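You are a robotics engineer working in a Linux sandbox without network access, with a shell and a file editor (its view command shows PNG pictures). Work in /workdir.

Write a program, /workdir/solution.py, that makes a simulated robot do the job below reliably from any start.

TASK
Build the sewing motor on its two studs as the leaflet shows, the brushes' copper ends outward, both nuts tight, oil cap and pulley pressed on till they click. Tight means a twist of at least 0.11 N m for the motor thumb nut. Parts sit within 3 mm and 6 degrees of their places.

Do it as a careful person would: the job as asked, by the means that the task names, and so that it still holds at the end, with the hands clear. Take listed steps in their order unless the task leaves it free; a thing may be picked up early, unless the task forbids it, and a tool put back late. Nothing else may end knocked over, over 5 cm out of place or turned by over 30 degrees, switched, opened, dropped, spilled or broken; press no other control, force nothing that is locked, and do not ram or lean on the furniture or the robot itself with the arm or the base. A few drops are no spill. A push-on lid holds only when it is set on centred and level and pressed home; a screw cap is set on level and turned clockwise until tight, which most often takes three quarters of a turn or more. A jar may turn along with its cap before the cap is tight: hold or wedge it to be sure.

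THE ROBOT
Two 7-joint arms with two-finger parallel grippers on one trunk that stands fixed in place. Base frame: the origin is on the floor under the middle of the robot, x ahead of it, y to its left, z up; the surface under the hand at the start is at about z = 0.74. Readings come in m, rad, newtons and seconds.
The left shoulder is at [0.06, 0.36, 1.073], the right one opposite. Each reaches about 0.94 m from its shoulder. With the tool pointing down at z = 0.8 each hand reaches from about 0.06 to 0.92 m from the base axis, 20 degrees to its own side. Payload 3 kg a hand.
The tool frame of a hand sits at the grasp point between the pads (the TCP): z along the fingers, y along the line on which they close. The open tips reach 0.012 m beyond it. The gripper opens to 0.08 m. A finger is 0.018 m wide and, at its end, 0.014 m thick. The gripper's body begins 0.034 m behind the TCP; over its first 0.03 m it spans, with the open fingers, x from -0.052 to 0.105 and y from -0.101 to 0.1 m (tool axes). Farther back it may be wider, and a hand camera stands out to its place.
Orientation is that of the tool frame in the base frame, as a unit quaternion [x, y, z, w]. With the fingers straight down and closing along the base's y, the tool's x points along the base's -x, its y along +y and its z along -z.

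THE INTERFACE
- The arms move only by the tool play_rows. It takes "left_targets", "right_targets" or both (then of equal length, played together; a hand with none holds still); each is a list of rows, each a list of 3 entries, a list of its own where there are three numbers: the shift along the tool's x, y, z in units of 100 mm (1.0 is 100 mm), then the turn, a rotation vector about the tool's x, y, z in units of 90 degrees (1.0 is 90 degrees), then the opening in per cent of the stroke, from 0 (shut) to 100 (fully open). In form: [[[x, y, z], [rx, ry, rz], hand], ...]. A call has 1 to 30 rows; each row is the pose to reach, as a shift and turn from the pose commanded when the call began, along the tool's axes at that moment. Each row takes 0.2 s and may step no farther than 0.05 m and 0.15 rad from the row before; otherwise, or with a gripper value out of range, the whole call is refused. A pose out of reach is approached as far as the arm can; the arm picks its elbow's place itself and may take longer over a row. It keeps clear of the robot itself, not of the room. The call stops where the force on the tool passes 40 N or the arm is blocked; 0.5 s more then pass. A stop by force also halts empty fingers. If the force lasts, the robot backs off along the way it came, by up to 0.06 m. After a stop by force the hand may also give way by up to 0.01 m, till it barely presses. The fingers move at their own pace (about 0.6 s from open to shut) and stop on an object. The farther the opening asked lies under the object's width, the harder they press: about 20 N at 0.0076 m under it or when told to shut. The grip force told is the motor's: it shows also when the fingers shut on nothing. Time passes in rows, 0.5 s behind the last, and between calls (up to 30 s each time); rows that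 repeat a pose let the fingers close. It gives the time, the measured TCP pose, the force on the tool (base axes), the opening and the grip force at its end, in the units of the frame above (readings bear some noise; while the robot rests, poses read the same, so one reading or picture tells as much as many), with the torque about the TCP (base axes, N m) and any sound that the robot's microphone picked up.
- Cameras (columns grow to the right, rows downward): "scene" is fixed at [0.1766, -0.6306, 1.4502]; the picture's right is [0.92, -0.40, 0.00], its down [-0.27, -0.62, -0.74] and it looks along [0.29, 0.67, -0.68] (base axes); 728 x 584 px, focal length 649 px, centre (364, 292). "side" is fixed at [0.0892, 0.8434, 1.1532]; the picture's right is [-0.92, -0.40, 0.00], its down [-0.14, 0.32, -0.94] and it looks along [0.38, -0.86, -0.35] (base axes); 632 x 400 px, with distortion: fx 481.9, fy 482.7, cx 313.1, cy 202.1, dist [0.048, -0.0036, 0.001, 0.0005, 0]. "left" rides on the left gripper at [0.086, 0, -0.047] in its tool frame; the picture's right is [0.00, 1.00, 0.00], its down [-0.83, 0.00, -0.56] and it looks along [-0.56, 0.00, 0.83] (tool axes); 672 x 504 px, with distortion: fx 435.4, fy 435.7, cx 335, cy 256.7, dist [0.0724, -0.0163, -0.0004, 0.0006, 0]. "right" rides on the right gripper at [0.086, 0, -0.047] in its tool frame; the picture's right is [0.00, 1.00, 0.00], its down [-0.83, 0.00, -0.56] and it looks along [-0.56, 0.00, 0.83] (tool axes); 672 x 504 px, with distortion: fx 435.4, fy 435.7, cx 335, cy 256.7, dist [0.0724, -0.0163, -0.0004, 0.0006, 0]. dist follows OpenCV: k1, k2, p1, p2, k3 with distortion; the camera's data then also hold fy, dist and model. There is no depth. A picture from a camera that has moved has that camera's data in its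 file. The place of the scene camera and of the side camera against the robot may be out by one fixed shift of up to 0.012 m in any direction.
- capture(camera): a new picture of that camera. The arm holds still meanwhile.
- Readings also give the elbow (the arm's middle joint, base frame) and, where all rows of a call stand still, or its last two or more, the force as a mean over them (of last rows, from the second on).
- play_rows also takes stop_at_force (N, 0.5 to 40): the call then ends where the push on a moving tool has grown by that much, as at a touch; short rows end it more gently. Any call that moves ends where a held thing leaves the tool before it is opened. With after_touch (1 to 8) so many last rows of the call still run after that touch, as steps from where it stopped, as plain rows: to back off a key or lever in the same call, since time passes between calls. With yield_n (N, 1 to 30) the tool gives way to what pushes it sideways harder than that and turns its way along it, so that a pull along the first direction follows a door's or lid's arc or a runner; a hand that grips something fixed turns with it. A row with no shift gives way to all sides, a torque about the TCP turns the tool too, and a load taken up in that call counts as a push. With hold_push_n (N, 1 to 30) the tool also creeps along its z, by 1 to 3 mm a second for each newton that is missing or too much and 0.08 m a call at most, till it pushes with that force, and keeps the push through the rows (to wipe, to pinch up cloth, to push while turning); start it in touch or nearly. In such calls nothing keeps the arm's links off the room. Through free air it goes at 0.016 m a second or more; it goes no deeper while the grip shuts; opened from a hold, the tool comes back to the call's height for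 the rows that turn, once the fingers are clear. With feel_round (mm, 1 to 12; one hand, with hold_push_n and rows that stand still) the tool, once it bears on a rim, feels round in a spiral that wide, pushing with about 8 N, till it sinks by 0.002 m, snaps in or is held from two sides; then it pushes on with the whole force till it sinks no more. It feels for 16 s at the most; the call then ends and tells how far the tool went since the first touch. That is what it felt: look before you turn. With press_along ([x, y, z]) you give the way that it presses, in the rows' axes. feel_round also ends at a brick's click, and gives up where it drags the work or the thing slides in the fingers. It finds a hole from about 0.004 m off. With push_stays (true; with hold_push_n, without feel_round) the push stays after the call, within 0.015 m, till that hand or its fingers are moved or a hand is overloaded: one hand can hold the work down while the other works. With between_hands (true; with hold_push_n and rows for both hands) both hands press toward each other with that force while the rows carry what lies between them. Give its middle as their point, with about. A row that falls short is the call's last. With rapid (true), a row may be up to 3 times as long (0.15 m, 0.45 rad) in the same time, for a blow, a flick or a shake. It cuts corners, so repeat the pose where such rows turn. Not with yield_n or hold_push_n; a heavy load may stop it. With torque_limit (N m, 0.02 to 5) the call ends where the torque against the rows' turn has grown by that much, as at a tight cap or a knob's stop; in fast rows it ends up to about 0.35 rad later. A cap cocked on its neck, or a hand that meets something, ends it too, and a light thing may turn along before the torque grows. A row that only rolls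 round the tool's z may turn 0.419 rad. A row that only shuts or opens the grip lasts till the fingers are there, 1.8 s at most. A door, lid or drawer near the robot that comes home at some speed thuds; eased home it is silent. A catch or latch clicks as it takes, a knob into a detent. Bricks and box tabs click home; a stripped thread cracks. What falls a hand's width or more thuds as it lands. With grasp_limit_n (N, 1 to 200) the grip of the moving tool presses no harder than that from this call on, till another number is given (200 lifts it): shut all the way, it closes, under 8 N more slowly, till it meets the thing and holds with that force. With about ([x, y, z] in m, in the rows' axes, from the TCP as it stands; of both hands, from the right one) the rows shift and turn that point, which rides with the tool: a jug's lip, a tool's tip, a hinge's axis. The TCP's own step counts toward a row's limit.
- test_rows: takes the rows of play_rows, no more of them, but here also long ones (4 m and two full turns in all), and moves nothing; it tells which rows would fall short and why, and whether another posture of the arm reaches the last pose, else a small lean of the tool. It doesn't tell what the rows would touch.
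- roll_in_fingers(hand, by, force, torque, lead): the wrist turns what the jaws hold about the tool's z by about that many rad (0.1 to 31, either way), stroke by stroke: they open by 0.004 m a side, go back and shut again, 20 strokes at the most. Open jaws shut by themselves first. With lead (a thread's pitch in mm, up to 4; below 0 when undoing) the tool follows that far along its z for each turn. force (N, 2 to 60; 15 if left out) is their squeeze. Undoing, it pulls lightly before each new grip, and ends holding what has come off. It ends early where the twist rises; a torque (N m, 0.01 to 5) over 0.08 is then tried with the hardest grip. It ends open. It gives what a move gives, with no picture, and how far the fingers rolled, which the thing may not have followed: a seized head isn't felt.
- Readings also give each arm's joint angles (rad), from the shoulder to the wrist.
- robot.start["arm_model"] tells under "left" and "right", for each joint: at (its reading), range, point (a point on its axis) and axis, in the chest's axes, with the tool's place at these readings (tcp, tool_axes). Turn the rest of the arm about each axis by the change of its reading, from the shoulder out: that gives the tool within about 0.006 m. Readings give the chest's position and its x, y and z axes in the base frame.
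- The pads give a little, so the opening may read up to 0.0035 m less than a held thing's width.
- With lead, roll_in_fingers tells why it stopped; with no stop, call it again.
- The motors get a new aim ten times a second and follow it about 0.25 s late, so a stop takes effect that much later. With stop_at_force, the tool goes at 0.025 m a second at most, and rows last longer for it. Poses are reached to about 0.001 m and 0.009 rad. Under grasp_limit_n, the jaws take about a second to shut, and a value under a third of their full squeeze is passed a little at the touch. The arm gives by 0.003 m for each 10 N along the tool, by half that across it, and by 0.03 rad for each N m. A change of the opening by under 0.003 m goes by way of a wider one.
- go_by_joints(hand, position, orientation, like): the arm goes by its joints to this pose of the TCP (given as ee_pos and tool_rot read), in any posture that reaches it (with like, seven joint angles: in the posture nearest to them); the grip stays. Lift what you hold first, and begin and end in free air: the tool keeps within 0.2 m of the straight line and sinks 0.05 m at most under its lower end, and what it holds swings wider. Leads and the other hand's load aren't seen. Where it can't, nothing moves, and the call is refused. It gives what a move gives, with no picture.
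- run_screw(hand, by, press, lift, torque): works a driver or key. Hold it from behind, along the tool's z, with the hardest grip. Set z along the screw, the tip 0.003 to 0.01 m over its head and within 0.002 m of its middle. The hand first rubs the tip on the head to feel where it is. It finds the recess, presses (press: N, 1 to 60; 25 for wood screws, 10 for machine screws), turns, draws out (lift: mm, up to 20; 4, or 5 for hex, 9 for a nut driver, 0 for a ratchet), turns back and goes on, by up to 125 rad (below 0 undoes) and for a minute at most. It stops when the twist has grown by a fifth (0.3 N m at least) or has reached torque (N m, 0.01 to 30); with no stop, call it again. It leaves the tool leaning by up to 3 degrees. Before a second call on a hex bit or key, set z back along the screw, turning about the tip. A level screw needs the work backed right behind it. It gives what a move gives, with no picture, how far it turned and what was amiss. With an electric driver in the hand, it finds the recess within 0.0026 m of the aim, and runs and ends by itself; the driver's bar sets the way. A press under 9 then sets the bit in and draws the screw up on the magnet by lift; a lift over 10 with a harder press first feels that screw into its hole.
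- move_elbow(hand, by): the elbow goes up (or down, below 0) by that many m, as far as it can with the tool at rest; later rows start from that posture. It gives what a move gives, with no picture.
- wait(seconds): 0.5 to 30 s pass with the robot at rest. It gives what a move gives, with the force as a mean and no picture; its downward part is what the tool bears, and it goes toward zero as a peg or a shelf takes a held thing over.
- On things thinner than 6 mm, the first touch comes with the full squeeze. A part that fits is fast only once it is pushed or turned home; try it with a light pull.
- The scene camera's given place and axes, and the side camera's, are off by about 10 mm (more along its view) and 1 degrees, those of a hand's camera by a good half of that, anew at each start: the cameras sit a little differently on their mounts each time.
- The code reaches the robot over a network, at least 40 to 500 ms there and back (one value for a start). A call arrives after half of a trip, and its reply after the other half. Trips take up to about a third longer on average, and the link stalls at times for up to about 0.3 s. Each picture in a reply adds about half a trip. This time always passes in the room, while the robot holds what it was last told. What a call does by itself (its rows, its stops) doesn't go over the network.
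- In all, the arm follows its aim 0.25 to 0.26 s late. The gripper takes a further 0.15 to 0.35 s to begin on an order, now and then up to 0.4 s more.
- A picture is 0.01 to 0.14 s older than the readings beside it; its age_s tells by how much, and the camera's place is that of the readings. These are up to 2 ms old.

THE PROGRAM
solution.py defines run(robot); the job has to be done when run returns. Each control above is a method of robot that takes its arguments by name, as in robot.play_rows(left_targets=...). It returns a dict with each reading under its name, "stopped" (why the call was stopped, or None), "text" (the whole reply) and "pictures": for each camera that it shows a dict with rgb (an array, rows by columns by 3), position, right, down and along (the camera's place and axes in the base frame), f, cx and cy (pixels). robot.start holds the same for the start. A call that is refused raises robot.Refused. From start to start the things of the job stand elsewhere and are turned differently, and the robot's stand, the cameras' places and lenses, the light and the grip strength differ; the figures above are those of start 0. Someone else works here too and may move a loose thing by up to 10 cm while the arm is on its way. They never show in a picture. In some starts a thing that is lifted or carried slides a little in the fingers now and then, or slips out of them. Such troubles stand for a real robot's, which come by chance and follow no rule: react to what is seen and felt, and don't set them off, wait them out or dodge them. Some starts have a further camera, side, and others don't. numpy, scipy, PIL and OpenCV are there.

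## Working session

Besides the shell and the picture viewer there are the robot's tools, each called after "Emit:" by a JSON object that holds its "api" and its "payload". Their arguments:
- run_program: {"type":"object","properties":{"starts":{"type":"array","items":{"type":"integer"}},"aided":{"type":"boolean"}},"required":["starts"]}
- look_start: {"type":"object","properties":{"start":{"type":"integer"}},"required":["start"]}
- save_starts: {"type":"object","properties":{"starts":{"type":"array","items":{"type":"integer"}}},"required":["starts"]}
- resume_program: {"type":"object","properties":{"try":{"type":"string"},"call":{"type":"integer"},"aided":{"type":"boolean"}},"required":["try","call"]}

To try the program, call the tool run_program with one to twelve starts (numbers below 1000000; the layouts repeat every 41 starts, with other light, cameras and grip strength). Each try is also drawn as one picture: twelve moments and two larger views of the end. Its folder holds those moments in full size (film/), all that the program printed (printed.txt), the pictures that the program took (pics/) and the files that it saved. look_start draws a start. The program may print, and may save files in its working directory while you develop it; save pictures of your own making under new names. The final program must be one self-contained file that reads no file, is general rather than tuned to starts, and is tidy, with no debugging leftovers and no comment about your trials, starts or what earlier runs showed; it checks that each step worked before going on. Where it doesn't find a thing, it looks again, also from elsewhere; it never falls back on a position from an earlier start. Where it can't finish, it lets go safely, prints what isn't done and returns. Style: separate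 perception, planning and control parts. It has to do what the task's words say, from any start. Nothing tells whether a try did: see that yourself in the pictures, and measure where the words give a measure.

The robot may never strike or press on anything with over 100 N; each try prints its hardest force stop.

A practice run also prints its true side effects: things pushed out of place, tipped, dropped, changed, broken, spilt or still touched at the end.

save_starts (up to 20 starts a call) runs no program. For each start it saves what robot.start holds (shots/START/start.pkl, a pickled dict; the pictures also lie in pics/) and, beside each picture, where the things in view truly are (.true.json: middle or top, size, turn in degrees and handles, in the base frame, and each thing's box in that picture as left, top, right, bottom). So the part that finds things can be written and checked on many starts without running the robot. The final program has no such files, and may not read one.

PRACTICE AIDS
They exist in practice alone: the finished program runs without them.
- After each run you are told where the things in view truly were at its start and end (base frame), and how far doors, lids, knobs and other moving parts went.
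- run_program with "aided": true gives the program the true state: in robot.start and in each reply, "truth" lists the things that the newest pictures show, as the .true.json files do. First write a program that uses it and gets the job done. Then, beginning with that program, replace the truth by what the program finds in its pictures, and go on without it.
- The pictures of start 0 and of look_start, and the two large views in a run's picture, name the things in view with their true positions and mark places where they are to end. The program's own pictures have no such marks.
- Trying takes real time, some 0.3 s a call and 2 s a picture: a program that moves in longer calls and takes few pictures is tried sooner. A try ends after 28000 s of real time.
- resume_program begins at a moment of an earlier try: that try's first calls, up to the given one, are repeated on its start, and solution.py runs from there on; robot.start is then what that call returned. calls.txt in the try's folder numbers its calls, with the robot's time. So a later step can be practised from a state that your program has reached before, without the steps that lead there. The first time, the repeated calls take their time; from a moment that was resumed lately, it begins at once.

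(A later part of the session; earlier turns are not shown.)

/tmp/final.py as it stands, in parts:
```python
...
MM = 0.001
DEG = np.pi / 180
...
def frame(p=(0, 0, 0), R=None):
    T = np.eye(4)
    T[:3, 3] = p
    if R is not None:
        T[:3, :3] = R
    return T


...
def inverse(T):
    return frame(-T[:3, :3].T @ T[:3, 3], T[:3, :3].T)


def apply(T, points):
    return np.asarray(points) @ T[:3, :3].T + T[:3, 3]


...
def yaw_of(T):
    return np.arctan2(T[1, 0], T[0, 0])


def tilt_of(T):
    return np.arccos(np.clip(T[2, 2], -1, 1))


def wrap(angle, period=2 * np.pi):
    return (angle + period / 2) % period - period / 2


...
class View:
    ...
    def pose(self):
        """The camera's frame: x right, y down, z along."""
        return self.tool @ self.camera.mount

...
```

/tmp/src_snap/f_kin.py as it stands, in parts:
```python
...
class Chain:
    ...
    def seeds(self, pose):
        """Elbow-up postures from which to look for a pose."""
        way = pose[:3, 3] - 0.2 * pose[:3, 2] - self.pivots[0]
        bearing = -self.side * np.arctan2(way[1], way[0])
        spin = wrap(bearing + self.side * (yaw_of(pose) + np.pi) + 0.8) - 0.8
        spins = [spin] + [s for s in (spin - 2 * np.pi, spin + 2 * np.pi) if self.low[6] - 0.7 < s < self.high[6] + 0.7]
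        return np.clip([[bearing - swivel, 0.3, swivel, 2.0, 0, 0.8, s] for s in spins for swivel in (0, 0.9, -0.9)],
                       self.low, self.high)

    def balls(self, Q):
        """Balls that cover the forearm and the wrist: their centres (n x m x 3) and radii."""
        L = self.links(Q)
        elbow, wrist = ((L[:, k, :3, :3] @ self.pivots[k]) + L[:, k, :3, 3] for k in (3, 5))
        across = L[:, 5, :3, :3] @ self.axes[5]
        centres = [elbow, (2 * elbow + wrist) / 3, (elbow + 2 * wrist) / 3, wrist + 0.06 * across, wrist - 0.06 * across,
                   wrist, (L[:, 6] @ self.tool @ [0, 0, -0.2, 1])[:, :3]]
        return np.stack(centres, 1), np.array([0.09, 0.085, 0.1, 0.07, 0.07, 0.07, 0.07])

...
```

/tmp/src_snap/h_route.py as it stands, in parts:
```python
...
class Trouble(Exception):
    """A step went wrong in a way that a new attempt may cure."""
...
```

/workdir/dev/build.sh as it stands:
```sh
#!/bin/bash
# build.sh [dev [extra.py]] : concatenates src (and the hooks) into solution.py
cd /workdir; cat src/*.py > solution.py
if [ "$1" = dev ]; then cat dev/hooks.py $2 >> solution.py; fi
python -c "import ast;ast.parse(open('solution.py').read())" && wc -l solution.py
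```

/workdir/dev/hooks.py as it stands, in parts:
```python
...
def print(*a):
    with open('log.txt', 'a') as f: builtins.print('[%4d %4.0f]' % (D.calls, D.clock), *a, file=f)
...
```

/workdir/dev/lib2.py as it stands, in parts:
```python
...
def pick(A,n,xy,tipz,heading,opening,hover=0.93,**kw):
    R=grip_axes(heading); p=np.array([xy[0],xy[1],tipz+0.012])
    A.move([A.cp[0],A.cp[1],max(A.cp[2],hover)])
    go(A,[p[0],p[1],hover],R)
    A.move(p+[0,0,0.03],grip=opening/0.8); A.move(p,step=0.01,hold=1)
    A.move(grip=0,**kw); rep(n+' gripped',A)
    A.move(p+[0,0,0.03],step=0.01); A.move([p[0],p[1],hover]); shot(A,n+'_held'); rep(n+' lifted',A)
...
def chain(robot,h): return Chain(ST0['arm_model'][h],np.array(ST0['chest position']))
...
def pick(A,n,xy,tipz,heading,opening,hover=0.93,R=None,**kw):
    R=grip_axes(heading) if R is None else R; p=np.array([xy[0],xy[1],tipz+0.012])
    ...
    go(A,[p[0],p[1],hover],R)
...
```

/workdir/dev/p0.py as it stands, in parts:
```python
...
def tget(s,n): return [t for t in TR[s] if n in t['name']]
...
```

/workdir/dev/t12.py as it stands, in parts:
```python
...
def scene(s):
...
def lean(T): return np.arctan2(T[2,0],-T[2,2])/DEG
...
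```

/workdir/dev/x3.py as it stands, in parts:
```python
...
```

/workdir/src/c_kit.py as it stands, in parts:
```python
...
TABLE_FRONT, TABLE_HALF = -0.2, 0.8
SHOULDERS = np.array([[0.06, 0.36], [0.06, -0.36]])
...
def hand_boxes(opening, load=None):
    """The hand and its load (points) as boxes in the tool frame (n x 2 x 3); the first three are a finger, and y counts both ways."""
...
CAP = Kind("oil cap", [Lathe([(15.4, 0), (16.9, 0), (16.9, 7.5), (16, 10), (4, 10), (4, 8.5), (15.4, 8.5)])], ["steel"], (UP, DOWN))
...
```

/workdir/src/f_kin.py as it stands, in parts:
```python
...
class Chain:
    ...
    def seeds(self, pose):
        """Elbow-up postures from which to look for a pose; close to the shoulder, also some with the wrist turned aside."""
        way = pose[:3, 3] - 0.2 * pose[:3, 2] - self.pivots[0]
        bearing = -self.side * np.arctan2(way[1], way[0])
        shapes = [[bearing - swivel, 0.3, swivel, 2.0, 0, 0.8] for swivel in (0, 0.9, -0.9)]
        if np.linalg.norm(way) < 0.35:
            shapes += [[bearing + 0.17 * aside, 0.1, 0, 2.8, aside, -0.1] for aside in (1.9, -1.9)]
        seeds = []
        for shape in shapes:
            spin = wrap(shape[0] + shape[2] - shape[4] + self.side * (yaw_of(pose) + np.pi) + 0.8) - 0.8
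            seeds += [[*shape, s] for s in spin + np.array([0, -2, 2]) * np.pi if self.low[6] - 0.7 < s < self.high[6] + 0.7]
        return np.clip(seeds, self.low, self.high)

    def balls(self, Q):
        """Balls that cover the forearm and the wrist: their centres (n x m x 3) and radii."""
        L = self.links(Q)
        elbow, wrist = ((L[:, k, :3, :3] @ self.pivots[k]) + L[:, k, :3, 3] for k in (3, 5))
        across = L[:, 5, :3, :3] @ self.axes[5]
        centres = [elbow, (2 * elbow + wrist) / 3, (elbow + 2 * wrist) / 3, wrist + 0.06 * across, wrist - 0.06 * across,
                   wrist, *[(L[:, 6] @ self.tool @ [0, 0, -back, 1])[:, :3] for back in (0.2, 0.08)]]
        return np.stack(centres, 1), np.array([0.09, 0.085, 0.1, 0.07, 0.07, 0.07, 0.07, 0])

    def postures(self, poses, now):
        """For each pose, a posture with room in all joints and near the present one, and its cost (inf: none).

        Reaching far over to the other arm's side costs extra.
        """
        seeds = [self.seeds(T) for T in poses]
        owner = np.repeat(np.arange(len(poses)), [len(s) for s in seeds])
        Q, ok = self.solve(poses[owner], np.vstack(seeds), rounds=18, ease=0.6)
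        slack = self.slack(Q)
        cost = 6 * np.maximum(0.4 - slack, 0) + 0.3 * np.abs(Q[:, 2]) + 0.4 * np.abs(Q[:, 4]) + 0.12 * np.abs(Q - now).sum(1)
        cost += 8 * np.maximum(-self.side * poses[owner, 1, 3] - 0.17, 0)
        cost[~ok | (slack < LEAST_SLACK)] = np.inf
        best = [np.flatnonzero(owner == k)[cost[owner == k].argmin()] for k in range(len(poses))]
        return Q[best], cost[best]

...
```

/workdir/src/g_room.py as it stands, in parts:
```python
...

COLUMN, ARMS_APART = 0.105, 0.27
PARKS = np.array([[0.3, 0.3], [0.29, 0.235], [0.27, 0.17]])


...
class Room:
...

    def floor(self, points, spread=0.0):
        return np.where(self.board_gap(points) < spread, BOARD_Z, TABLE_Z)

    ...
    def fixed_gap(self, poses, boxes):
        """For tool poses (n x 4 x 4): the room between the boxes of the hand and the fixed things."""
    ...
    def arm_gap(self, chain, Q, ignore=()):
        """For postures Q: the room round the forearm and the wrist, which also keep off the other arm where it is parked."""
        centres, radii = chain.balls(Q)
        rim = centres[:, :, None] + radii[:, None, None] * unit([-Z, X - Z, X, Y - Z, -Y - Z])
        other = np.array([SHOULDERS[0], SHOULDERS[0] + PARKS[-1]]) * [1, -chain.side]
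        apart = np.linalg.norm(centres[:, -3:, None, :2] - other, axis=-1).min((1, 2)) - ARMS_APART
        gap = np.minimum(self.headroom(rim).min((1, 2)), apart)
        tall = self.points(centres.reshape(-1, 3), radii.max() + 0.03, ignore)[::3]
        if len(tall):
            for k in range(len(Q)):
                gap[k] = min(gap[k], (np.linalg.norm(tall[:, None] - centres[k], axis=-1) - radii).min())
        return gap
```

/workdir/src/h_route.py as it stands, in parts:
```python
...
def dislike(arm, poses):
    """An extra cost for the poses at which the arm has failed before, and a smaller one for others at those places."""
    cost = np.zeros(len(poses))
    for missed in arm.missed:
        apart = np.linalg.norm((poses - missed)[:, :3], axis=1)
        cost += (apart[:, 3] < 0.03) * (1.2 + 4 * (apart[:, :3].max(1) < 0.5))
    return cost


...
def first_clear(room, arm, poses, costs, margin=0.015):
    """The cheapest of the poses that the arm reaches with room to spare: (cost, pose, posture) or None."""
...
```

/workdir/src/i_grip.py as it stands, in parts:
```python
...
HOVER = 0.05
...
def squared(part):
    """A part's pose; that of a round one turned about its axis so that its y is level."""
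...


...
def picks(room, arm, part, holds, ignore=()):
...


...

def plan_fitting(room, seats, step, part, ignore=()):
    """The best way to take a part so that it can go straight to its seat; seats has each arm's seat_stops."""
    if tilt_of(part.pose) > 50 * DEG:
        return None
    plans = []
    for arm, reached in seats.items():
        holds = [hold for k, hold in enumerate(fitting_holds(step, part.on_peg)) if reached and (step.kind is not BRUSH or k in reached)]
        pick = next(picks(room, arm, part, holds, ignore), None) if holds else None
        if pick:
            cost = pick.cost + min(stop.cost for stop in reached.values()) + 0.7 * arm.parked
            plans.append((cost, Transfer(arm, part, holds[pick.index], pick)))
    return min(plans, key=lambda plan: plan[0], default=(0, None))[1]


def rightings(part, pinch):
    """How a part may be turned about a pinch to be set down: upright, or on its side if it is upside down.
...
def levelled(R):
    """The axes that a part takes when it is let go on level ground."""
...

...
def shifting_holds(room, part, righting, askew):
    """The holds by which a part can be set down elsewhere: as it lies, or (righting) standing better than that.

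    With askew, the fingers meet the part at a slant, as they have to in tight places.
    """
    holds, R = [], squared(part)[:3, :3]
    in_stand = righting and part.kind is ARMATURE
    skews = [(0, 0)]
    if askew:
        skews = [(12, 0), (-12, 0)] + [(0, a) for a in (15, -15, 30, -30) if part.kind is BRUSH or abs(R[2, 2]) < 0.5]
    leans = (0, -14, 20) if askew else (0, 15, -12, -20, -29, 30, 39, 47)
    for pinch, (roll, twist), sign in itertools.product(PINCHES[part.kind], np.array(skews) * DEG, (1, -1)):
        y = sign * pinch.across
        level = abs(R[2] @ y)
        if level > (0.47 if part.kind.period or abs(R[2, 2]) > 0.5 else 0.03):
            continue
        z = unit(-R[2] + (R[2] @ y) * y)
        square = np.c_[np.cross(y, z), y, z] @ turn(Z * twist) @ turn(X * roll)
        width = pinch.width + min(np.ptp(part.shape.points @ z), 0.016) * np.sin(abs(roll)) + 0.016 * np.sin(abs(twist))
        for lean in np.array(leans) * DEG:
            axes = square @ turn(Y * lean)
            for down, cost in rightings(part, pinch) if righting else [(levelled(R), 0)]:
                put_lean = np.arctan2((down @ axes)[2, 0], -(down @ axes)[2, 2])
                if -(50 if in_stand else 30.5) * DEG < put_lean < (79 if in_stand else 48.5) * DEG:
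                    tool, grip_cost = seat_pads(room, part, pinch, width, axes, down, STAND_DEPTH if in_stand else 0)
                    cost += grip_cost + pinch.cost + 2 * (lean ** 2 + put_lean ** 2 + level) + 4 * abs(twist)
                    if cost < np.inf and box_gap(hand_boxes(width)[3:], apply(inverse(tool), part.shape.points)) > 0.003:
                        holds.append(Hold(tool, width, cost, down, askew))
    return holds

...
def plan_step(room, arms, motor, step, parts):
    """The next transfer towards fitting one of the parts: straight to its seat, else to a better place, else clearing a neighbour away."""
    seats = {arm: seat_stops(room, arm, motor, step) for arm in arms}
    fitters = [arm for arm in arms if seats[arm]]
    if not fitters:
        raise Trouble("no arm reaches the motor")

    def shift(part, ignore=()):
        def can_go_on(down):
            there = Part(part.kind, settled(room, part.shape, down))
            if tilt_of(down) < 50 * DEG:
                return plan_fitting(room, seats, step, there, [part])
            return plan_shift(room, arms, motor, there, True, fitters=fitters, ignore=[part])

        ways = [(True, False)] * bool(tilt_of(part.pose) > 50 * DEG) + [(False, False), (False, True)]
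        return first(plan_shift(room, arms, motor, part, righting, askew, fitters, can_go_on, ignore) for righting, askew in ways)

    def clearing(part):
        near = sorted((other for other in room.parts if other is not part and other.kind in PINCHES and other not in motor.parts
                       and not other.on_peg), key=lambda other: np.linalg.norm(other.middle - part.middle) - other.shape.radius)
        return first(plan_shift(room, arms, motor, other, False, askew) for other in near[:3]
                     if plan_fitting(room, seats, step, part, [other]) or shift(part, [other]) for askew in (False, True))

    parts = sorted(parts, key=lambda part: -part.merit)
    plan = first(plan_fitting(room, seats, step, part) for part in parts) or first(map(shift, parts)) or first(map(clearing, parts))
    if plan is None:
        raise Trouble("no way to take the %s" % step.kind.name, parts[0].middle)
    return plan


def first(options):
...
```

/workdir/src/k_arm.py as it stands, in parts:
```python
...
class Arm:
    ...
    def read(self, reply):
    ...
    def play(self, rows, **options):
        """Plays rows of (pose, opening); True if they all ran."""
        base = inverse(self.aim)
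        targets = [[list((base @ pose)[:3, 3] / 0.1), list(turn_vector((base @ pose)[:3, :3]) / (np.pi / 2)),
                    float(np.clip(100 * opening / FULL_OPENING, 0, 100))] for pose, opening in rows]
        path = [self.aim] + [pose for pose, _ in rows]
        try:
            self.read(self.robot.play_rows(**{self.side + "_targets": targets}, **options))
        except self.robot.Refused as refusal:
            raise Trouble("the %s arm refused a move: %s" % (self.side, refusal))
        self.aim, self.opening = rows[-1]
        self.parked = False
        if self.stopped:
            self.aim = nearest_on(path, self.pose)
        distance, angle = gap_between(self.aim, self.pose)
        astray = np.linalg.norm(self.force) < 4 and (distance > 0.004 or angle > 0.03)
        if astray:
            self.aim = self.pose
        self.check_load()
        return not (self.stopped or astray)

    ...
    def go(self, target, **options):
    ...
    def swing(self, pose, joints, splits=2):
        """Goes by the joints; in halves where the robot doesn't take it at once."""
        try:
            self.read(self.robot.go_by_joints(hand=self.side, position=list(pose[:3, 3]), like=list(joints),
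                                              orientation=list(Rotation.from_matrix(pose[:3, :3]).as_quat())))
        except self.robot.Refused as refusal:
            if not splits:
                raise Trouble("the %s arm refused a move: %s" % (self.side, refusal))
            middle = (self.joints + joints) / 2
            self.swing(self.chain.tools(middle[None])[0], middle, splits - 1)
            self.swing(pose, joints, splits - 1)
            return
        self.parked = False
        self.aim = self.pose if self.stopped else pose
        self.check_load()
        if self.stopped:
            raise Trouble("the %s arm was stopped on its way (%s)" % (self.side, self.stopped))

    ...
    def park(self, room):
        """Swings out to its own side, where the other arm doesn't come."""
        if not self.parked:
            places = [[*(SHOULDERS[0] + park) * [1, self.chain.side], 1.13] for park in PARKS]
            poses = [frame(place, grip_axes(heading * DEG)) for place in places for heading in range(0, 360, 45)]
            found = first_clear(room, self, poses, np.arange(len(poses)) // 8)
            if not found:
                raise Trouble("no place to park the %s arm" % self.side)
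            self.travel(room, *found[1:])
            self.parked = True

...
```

```bash
cd /workdir && python - <<'E'
def sub(f,a,b,n=1):
    s=open(f).read(); assert s.count(a)>=1,(f,a); open(f,'w').write(s.replace(a,b) if n==0 else s.replace(a,b,n))
s=open('src/f_kin.py').read()
i=s.index('        """Elbow-up postures'); j=s.index('    def balls')
s=s[:i]+'''        """Elbow-up postures from which to look for a pose."""
        way = pose[:3, 3] - 0.2 * pose[:3, 2] - self.pivots[0]
        bearing = -self.side * np.arctan2(way[1], way[0])
        spin = wrap(bearing + self.side * (yaw_of(pose) + np.pi) + 0.8) - 0.8
        spins = [spin] + [s for s in (spin - 2 * np.pi, spin + 2 * np.pi) if self.low[6] - 0.7 < s < self.high[6] + 0.7]
        return np.clip([[bearing - swivel, 0.3, swivel, 2.0, 0, 0.8, s] for s in spins for swivel in (0, 0.9, -0.9)],
                       self.low, self.high)

'''+s[j:]
open('src/f_kin.py','w').write(s)
sub('src/f_kin.py','''                   wrist, *[(L[:, 6] @ self.tool @ [0, 0, -back, 1])[:, :3] for back in (0.2, 0.08)]]
        return np.stack(centres, 1), np.array([0.09, 0.085, 0.1, 0.07, 0.07, 0.07, 0.07, 0])''','''                   wrist, (L[:, 6] @ self.tool @ [0, 0, -0.2, 1])[:, :3]]
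        return np.stack(centres, 1), np.array([0.09, 0.085, 0.1, 0.07, 0.07, 0.07, 0.07])''')
sub('src/f_kin.py','''        cost += 8 * np.maximum(-self.side * poses[owner, 1, 3] - 0.17, 0)
''','''        flange = (poses[owner] @ [0, 0, -0.15, 1])[:, :2] * [1, -self.side]
        cost += 6 * np.maximum(flange[:, 1] - 0.17, 0) + 30 * np.maximum(0.28 - np.linalg.norm(flange - SHOULDERS[0], axis=1), 0)
''')
sub('src/f_kin.py',"Reaching far over to the other arm's side costs extra.","Reaching far over to the other side, and close to the other arm, costs extra.")
sub('src/g_room.py','''COLUMN, ARMS_APART = 0.105, 0.27
PARKS = np.array([[0.3, 0.3], [0.29, 0.235], [0.27, 0.17]])
''','''COLUMN, ARMS_APART = 0.105, 0.215
''')
sub('src/g_room.py','''        other = np.array([SHOULDERS[0], SHOULDERS[0] + PARKS[-1]]) * [1, -chain.side]
        apart = np.linalg.norm(centres[:, -3:, None, :2] - other, axis=-1).min((1, 2)) - ARMS_APART
''','''        other = np.array([SHOULDERS[0] * [1, -chain.side], self.parking(-chain.side)[:2]])
        apart = np.linalg.norm(centres[:, -2:, None, :2] - other, axis=-1).min((1, 2)) - ARMS_APART
''')
sub('src/g_room.py','''    def floor(self, points''','''    def parking(self, side):
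        """Where the hand of that side (1: left) waits."""
        middle = 0 if self.board is None else side * self.board[1, 3]
        return np.array([0.35, side * min(0.66, middle + TABLE_HALF - 0.125), 1.13])

    def floor(self, points''')
sub('src/k_arm.py','''            places = [[*(SHOULDERS[0] + park) * [1, self.chain.side], 1.13] for park in PARKS]
''','''            places = [room.parking(self.chain.side) - Y * self.chain.side * inward for inward in (0, 0.07)]
''')
sub('src/k_arm.py',"found = first_clear(room, self, poses, np.arange(len(poses)) // 8)","found = first_clear(room, self, poses, 2 * (np.arange(len(poses)) // 8))")
sub('src/k_arm.py','''        """Goes by the joints; in halves where the robot doesn't take it at once."""''','''        """Goes by the joints; where the robot doesn't take that, in halves, and at last in straight pieces."""''')
sub('src/k_arm.py','''        except self.robot.Refused as refusal:
            if not splits:
                raise Trouble("the %s arm refused a move: %s" % (self.side, refusal))
''','''        except self.robot.Refused:
            if not splits:
                self.go(pose)
                return
''')
sub('src/h_route.py',"(1.2 + 4 * (apart[:, :3].max(1) < 0.5))","(2 + 3 * (apart[:, :3].max(1) < 0.5))")
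sub('src/i_grip.py','''def plan_fitting(room, seats, step, part, ignore=()):''','''def plan_fitting(room, seats, step, part, ignore=(), most=np.inf):''')
sub('src/i_grip.py','''        if pick:
            cost = pick.cost + min(''','''        if pick and pick.cost < most:
            cost = pick.cost + min(''')
sub('src/i_grip.py','''    plan = first(plan_fitting(room, seats, step, part) for part in parts) or first(map(shift, parts)) or first(map(clearing, parts))
''','''    easy, any_way = (functools.partial(plan_fitting, room, seats, step, most=most) for most in (5.5, np.inf))
    plan = first(way(part) for way in (easy, shift, any_way, clearing) for part in parts)
''')
E
bash dev/r12.sh 2>&1 | sed 's/\[armature . t90 l-[0-9]*>[0-9]* d0 c[0-9]\]//' | cut -c1-330
```

```text
41 6s 
42 12s [brush r t0 l0>0 d0 c1]  [nut r t180 l39>-30 d111 c8] [nut l t90 l-29>47 d14 c7]
43 7s [brush l t0 l-0>0 d0 c0]  (oil cap c3.6 o14)
44 15s (first brush c2.3 o5) SHAFT[armature r t90 l47>-43 d0 c10] **oil cap: no way to take the oil cap SKEW[nut r t0 l0>-0 d0 c4]
45 11s [bush r t0 l30>30 d0 c4] [brush l t0 l15>15 d0 c2]  [bush l t90 l47>-29 d14 c7] [nut r t180 l39>-30 d111 c7] [nut l t90 l47>-29 d14 c7] [pulley r t180 l47>-29 d104 c5] [pulley l t90 l-29>47 d14 c6]
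46 9s [plate r t16 l30>44 d0 c5] (first brush c2.3 o5) [armature l t90 l0>-0 d90 c0]  [nut r t180 l47>-29 d104 c7] [nut l t90 l-29>47 d14 c7]
47 7s  [cap l t34 l-0>34 d0 c4] [nut r t180 l39>-30 d111 c8] [nut l t90 l-29>47 d14 c7]
48 7s SHAFT[armature r t90 l47>-43 d0 c9] [nut r t0 l-20>-20 d0 c2] [nut r t180 l47>-29 d104 c7] [nut r t90 l-29>47 d14 c7]
49 5s [brush r t0 l0>-0 d0 c5] 
50 5s [brush r t0 l-0>-0 d0 c3] 
51 5s [plate r t0 l-0>0 d0 c0] 
52 7s [plate r t0 l-0>0 d0 c0] [brush l t0 l-0>0 d0 c1] (second brush c2.4 o5) [stack l t0 l15>15 d0 c1]  [shield r t13 l0>9 d0 c1]
53 6s  [cap l t0 l-20>-20 d0 c5]
54 4s SHAFT[armature l t90 l47>-43 d0 c12]
55 6s [brush l t180 l47>-22 d111 c8] [brush r t90 l-29>40 d21 c9] 
56 9s [brush r t0 l-12>-12 d0 c1] SKEW[armature l t90 l-14>-14 d90 c3] 
57 4s 
58 5s [brush l t0 l0>0 d0 c1]  [pulley l t90 l-29>47 d14 c5]
59 5s [brush r t0 l30>30 d0 c3] MISSING second brush  MISSING pulley
60 7s [brush l t0 l-0>0 d0 c1] [brush r t90 l-0>-0 d90 c4] [brush l t90 l47>-29 d14 c9] (field stack c2.1 o5)  [pulley l t90 l-29>47 d14 c6]
61 9s [plate r t0 l30>30 d0 c3] MISSING second brush 
62 9s [brush l t0 l30>30 d0 c3]  [bush l t90 l0>-0 d90 c1] [bush l t90 l-29>47 d14 c7]
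63 8s [brush r t180 l47>-22 d111 c8] [brush l t90 l47>-29 d14 c8] [stack l t0 l-0>0 d0 c0] SHAFT[armature r t90 l-12>78 d0 c10]
64 6s [plate l t0 l0>0 d0 c0] 
65 5s 
66 5s [plate l t0 l0>0 d0 c0] 
67 4s 
68 5s [brush l t0 l0>0 d0 c0] 
69 4s MISSING second brush 
70 8s [bush l t0 l30>30 d0 c2] [brush l t0 l-0>-0 d0 c1] 
71 4s 
72 6s [plate l t0 l0>-0 d0 c0]  [cap r t27 l-0>26 d0 c3]
73 13s [brush r t0 l-12>-12 d0 c1] [brush l t0 l15>15 d0 c1] SHAFT[armature l t90 l47>-43 d0 c13] [shield l t0 l-0>0 d0 c0] [nut r t180 l-0>0 d180 c2] [nut r t180 l47>-29 d104 c7] [nut l t90 l-29>47 d14 c7]
74 8s [brush l t0 l-12>-12 d0 c2]  SKEW[nut r t0 l0>-0 d0 c5]
75 5s [brush l t0 l-12>-12 d0 c1]  [shield r t13 l0>13 d0 c0]
76 6s [plate r t0 l-0>0 d0 c0] [brush r t0 l-0>-0 d0 c0] 
77 9s [bush r t0 l-20>-20 d0 c4] [plate l t0 l30>30 d0 c2] [brush l t0 l0>-0 d0 c2] SKEW[brush l t0 l-14>-14 d0 c2] 
78 8s SKEW[brush r t0 l-0>0 d0 c6]  [bush r t0 l30>30 d0 c4]
79 4s [brush l t0 l-0>-0 d0 c4] 
80 10s [plate r t20 l0>18 d0 c1] [brush r t0 l-0>0 d0 c2] [armature l t90 l39>39 d90 c3]  [cap r t0 l30>30 d0 c4]
```

```bash
cd /workdir && cat > dev/t22.py <<'E'
exec(open('/workdir/dev/t12.py').read().split("if __name__")[0])
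room,motor,arms=scene(44)
cap=[p for p in room.parts if p.kind is CAP][0]
print(np.round(cap.pose,3), apply(inverse(room.board),cap.middle), tget(44,'cap'))
for p in room.parts:
    if np.linalg.norm(p.middle-cap.middle)<0.15: print(p.kind.name,np.round(p.middle,3))
for ask in (False,True):
    H=shifting_holds(room,cap,False,ask); print(ask,len(H))
    P=np.array([squared(cap)@h.tool for h in H]); Hv=np.array([p@frame(Z*-HOVER) for p in P])
    for a in arms:
        Q,c=a.chain.postures(P,a.joints); fg=room.fixed_gap(P,hand_boxes(H[0].width+4*MM)); ag=room.arm_gap(a.chain,Q)
        Q2,c2=a.chain.postures(Hv,a.joints)
        print(a.side,'ik',np.isfinite(c).sum(),'fixed',(fg>0.8*MM).sum(),'both',(np.isfinite(c)&(fg>0.8*MM)).sum(),'arm',(np.isfinite(c)&(fg>0.8*MM)&(ag>0)).sum(),'hover',(np.isfinite(c2)&np.isfinite(c)&(fg>0.8*MM)&(ag>0)).sum(), 'best ag',ag[np.isfinite(c)&(fg>0.8*MM)].max(initial=-1))
        print([ (round(lean(s.pose)),round(s.cost,1)) for s in itertools.islice(picks(room,a,cap,H),5)])
    print(sorted({(round(lean(p)),round(yaw_of(p)/DEG)) for p in P}))
E
python dev/t22.py
```

```text
[[ 0.925 -0.057 -0.376  0.256]
 [ 0.054  0.998 -0.02  -0.339]
 [ 0.377 -0.002  0.926  0.746]
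 [ 0.     0.     0.     1.   ]] [-0.1705 -0.3295 -0.001 ] [{'name': 'oil cap', 'centre': [0.254, -0.34, 0.751], 'size': [0.034, 0.034, 0.01], 'yaw': -69.0, 'tilt': 22, 'foot_top_z': [0.738, 0.764]}]
stud sleeve [ 0.33  -0.26   0.761]
stud sleeve [ 0.33  -0.32   0.761]
thumb nut [ 0.39  -0.394  0.759]
oil cap [ 0.254 -0.339  0.751]
False 44
left ik 44 fixed 5 both 5 arm 0 hover 0 best ag -0.02402556557937713
[]
right ik 6 fixed 5 both 2 arm 2 hover 0 best ag 0.12586786226256608
[]
[(-29, -177), (-29, -160), (-29, -143), (-29, 149), (-29, 166), (-20, -177), (-20, -161), (-20, -145), (-20, 151), (-20, 167), (-12, -177), (-12, -162), (-12, -147), (-12, 153), (-12, 168), (0, -177), (0, -163), (0, -149), (0, -25), (0, -11), (0, 3), (0, 17), (0, 31), (0, 155), (0, 169), (15, -177), (15, -165), (15, -152), (15, -28), (15, -12), (15, 3), (15, 18), (15, 34), (15, 158), (15, 171), (30, -14), (30, 3), (30, 20), (39, -15), (39, 3), (39, 21), (47, -17), (47, 3), (47, 23)]
True 0Traceback (most recent call last):
  File "/workdir/dev/t22.py", line 11, in <module>
    Q,c=a.chain.postures(P,a.joints); fg=room.fixed_gap(P,hand_boxes(H[0].width+4*MM)); ag=room.arm_gap(a.chain,Q)
        ~~~~~~~~~~~~~~~~^^^^^^^^^^^^
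  File "/workdir/src/f_kin.py", line 92, in postures
    Q, ok = self.solve(poses[owner], np.vstack(seeds), rounds=18, ease=0.6)
                                     ~~~~~~~~~^^^^^^^
    return _nx.concatenate(arrs, 0, dtype=dtype, casting=casting)
           ~~~~~~~~~~~~~~~^^^^^^^^^^^^^^^^^^^^^^^^^^^^^^^^^^^^^^^
ValueError: need at least one array to concatenate
```

```bash
cd /workdir && python - <<'E'
def sub(f,a,b,n=1):
    s=open(f).read(); assert s.count(a)>=1,(f,a); open(f,'w').write(s.replace(a,b) if n==0 else s.replace(a,b,n))
sub('src/i_grip.py','''    leans = (0, -14, 20) if askew else (0, 15, -12, -20, -29, 30, 39, 47)
''','''    leans = (0, -14, 20) if askew else (0, 15, -12, -20, -29, 30, 39, 47)
    as_it_lies = [(levelled(R), 0)] + [(R, 4)] * bool(8 * DEG < tilt_of(R) < 25 * DEG)
''')
sub('src/i_grip.py',"rightings(part, pinch) if righting else [(levelled(R), 0)]:","rightings(part, pinch) if righting else as_it_lies:")
E
export OMP_NUM_THREADS=1 OPENBLAS_NUM_THREADS=1; python dev/t12.py 44 47; cat src/*.py >/tmp/final.py; python dev/names.py /tmp/final.py; timeout 500 python -u dev/mock1.py 45 | tail -5 | cut -c1-300
```

```text
44 9s (first brush c2.3 o5) SHAFT[armature r t90 l47>-43 d0 c10] [cap l t22 l-20>-20 d22 c8] SKEW[nut r t0 l0>-0 d0 c4]
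45 11s [bush r t0 l30>30 d0 c4] [brush l t0 l15>15 d0 c2] [armature r t90 l-29>61 d0 c4] [bush l t90 l47>-29 d14 c7] [nut r t180 l39>-30 d111 c7] [nut l t90 l47>-29 d14 c7] [pulley r t180 l47>-29 d104 c5] [pulley l t90 l-29>47 d14 c6]
46 10s [plate r t16 l30>44 d0 c5] (first brush c2.3 o5) [armature l t90 l0>-0 d90 c0] [armature l t90 l-29>61 d0 c4] [nut r t180 l47>-29 d104 c7] [nut l t90 l-29>47 d14 c7]
undefined []
unused ['run']
attrs set, never read set()
plan_shift unused {'down'}
edges unused {'eye'}
brush plate: no way to take the brush plate
brush plate: no way to take the brush plate
brush plate: no way to take the brush plate
Not done: the brush plate isn't fitted; the first brush isn't fitted; the second brush isn't fitted; the field stack isn't fitted; the armature isn't fitted; the fan isn't fitted; the thrust washer isn't fitted; the upper shield isn't fitted; the upper bush isn't fitted; the upper wick isn't fitted;
45 calls 76 161s
```

```bash
cd /workdir && cat dev/mock1.py | head -60; export OMP_NUM_THREADS=1 OPENBLAS_NUM_THREADS=1; timeout 500 python -u dev/mock1.py 45 | head -30 | cut -c1-200
```

```text
# control-flow test: perfect arms, stubbed perception, random troubles
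exec(open('/workdir/dev/t12.py').read().split("if __name__")[0])
import random,traceback
P=float(os.environ.get('P',0.06))
def luck(p=1): return random.random()<P*p
class Mock:
    class Refused(Exception): pass
    def __init__(s):
        s.start=pickle.load(open('/workdir/shots/0/start.pkl','rb')); s.st=dict(s.start); s.n=0; s.want=0.02; s.strokes=0
        s.C={h:Chain(s.start['arm_model'][h],np.array(s.start['chest position'])) for h in ('left','right')}
    def T(s,h): return frame(s.st[h+'_ee_pos'],Rotation.from_quat(s.st[h+'_tool_rot']).as_matrix())
    def set(s,h,T,q):
        Q,ok=s.C[h].solve(T[None],np.array([q]),ease=0.2)
        if not ok[0]: T=s.C[h].tools(Q)[0]
        s.st[h+'_ee_pos']=T[:3,3]; s.st[h+'_tool_rot']=Rotation.from_matrix(T[:3,:3]).as_quat(); s.st[h+'_joint angles']=Q[0]
    def play_rows(s,**kw):
        h='left' if 'left_targets' in kw else 'right'; rows=kw[h+'_targets']; r=rows[-1]; s.n+=1; s.st['stopped']=None; s.st['text']=''
        assert 1<=len(rows)<=30; prev=np.eye(4)
        for x in rows:
            T=frame(np.array(x[0])*0.1,turn(np.array(x[1])*np.pi/2)); d,a=gap_between(prev,T); v=turn_vector(prev[:3,:3].T@T[:3,:3])
            assert d<=0.05 and a<=(0.419 if np.hypot(*v[:2])<0.02 and d<0.002 else 0.15),(d,a,v); prev=T
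        if kw.get('stop_at_force',0)>4 and luck(): s.st['stopped']='force'; r=rows[len(rows)//2]
        if kw.get('stop_at_force',0)>20 and not luck(3): s.st['text']='heard: snap'
        if 'torque_limit' in kw:
            s.strokes+=1
            if s.strokes>4 and not luck(2): s.st['stopped']='torque'; r=rows[0]
        s.set(h,s.T(h)@frame(np.array(r[0])*0.1,turn(np.array(r[1])*np.pi/2)),s.st[h+'_joint angles'])
        w=r[2]*0.0008
        s.st[h+'_width']=w if w>0 else (s.want if s.st[h+'_width']>0 else 0)
        return s.st
    def go_by_joints(s,hand,position,orientation,like):
        s.n+=1; s.st['stopped']=None; s.set(hand,frame(position,Rotation.from_quat(orientation).as_matrix()),like)
        if luck(0.3) and any(a.load for a in bench.arms if a.side==hand):
            s.st[hand+'_width']=0; a=[a for a in bench.arms if a.load][0]; lost.append(a.load.kind)
        return s.st
    def wait(s,seconds): return s.st
    def capture(s,camera): return dict(pictures=s.start['pictures'])
class V:
    def __init__(s,pic,cam,tcp,w): s.tool=[a for a in bench.arms if a.camera is cam][0].pose
View=V
def resight(room,view,part):
    if luck(0.5): lost.append(part.kind); return None
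    p=Part(part.kind,part.pose,part.on_peg); p.merit=0.6; return p
def measure_gripped(view,part,askew): return inverse(view.tool)@part.pose
def measure_load(view,load,screens=()): return frame(Z*0.003,turn(Y*0.1))@load.in_hand if luck(0.5) else load.in_hand
def measure_motor(view,motor,load=None): return not luck()
def measure_plate(*a): pass
def measure_shaft(*a): pass
def find_base(room,views,known=()): return bench.motor.base
def measure_seated(view,motor,step):
    p=Part(step.kind,shifted(motor.seat(step),Z*0.004*luck(5))); p.merit=0.1 if luck(3) else 0.5; return p
def refresh(self,views):
    for kind in set(s.kind for s in STEPS):
        if sum(s.kind is kind for s in STEPS[len(self.motor.parts)-1:])>len(self.loose(kind)) and not luck(6):
            p=Part(kind,np.eye(4)); sp=free_spots(self.room,p,self.motor,self.arms)
            p.pose=self.room.rest_pose(kind.shape,turn(Z*random.random()*6)@random.choice(kind.rests),random.choice(sp)); self.room.parts.append(p); print('   refound',kind.name,round(tilt_of(p.pose)/DEG))
Bench.refresh=refresh
_c=Builder.close_on
def close_on(s,arm,part,pick,hold): rb.want=hold.width-0.0005; rb.strokes=0; return _c(s,arm,part,pick,hold)
Builder.close_on=close_on
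==== 45
lower bush: the fingers didn't get round the bearing bush
   refound brush plate 180
brush plate: no way to take the brush plate
brush plate: no way to take the brush plate
brush plate: no way to take the brush plate
brush plate: no way to take the brush plate
brush plate: no way to take the brush plate
brush plate: no way to take the brush plate
Not done: the brush plate isn't fitted; the first brush isn't fitted; the second brush isn't fitted; the field stack isn't fitted; the armature isn't fitted; the fan isn't fitted; the thrust washer is
45 calls 76 191s
```

```bash
cd /workdir && bash dev/build.sh dev dev/x3.py; pgrep -fa mem.log | head -2; free -m | head -2
```

```text
2663 solution.py
               total        used        free      shared  buff/cache   available
Mem:            3987         384        3443          13         386        3602
```

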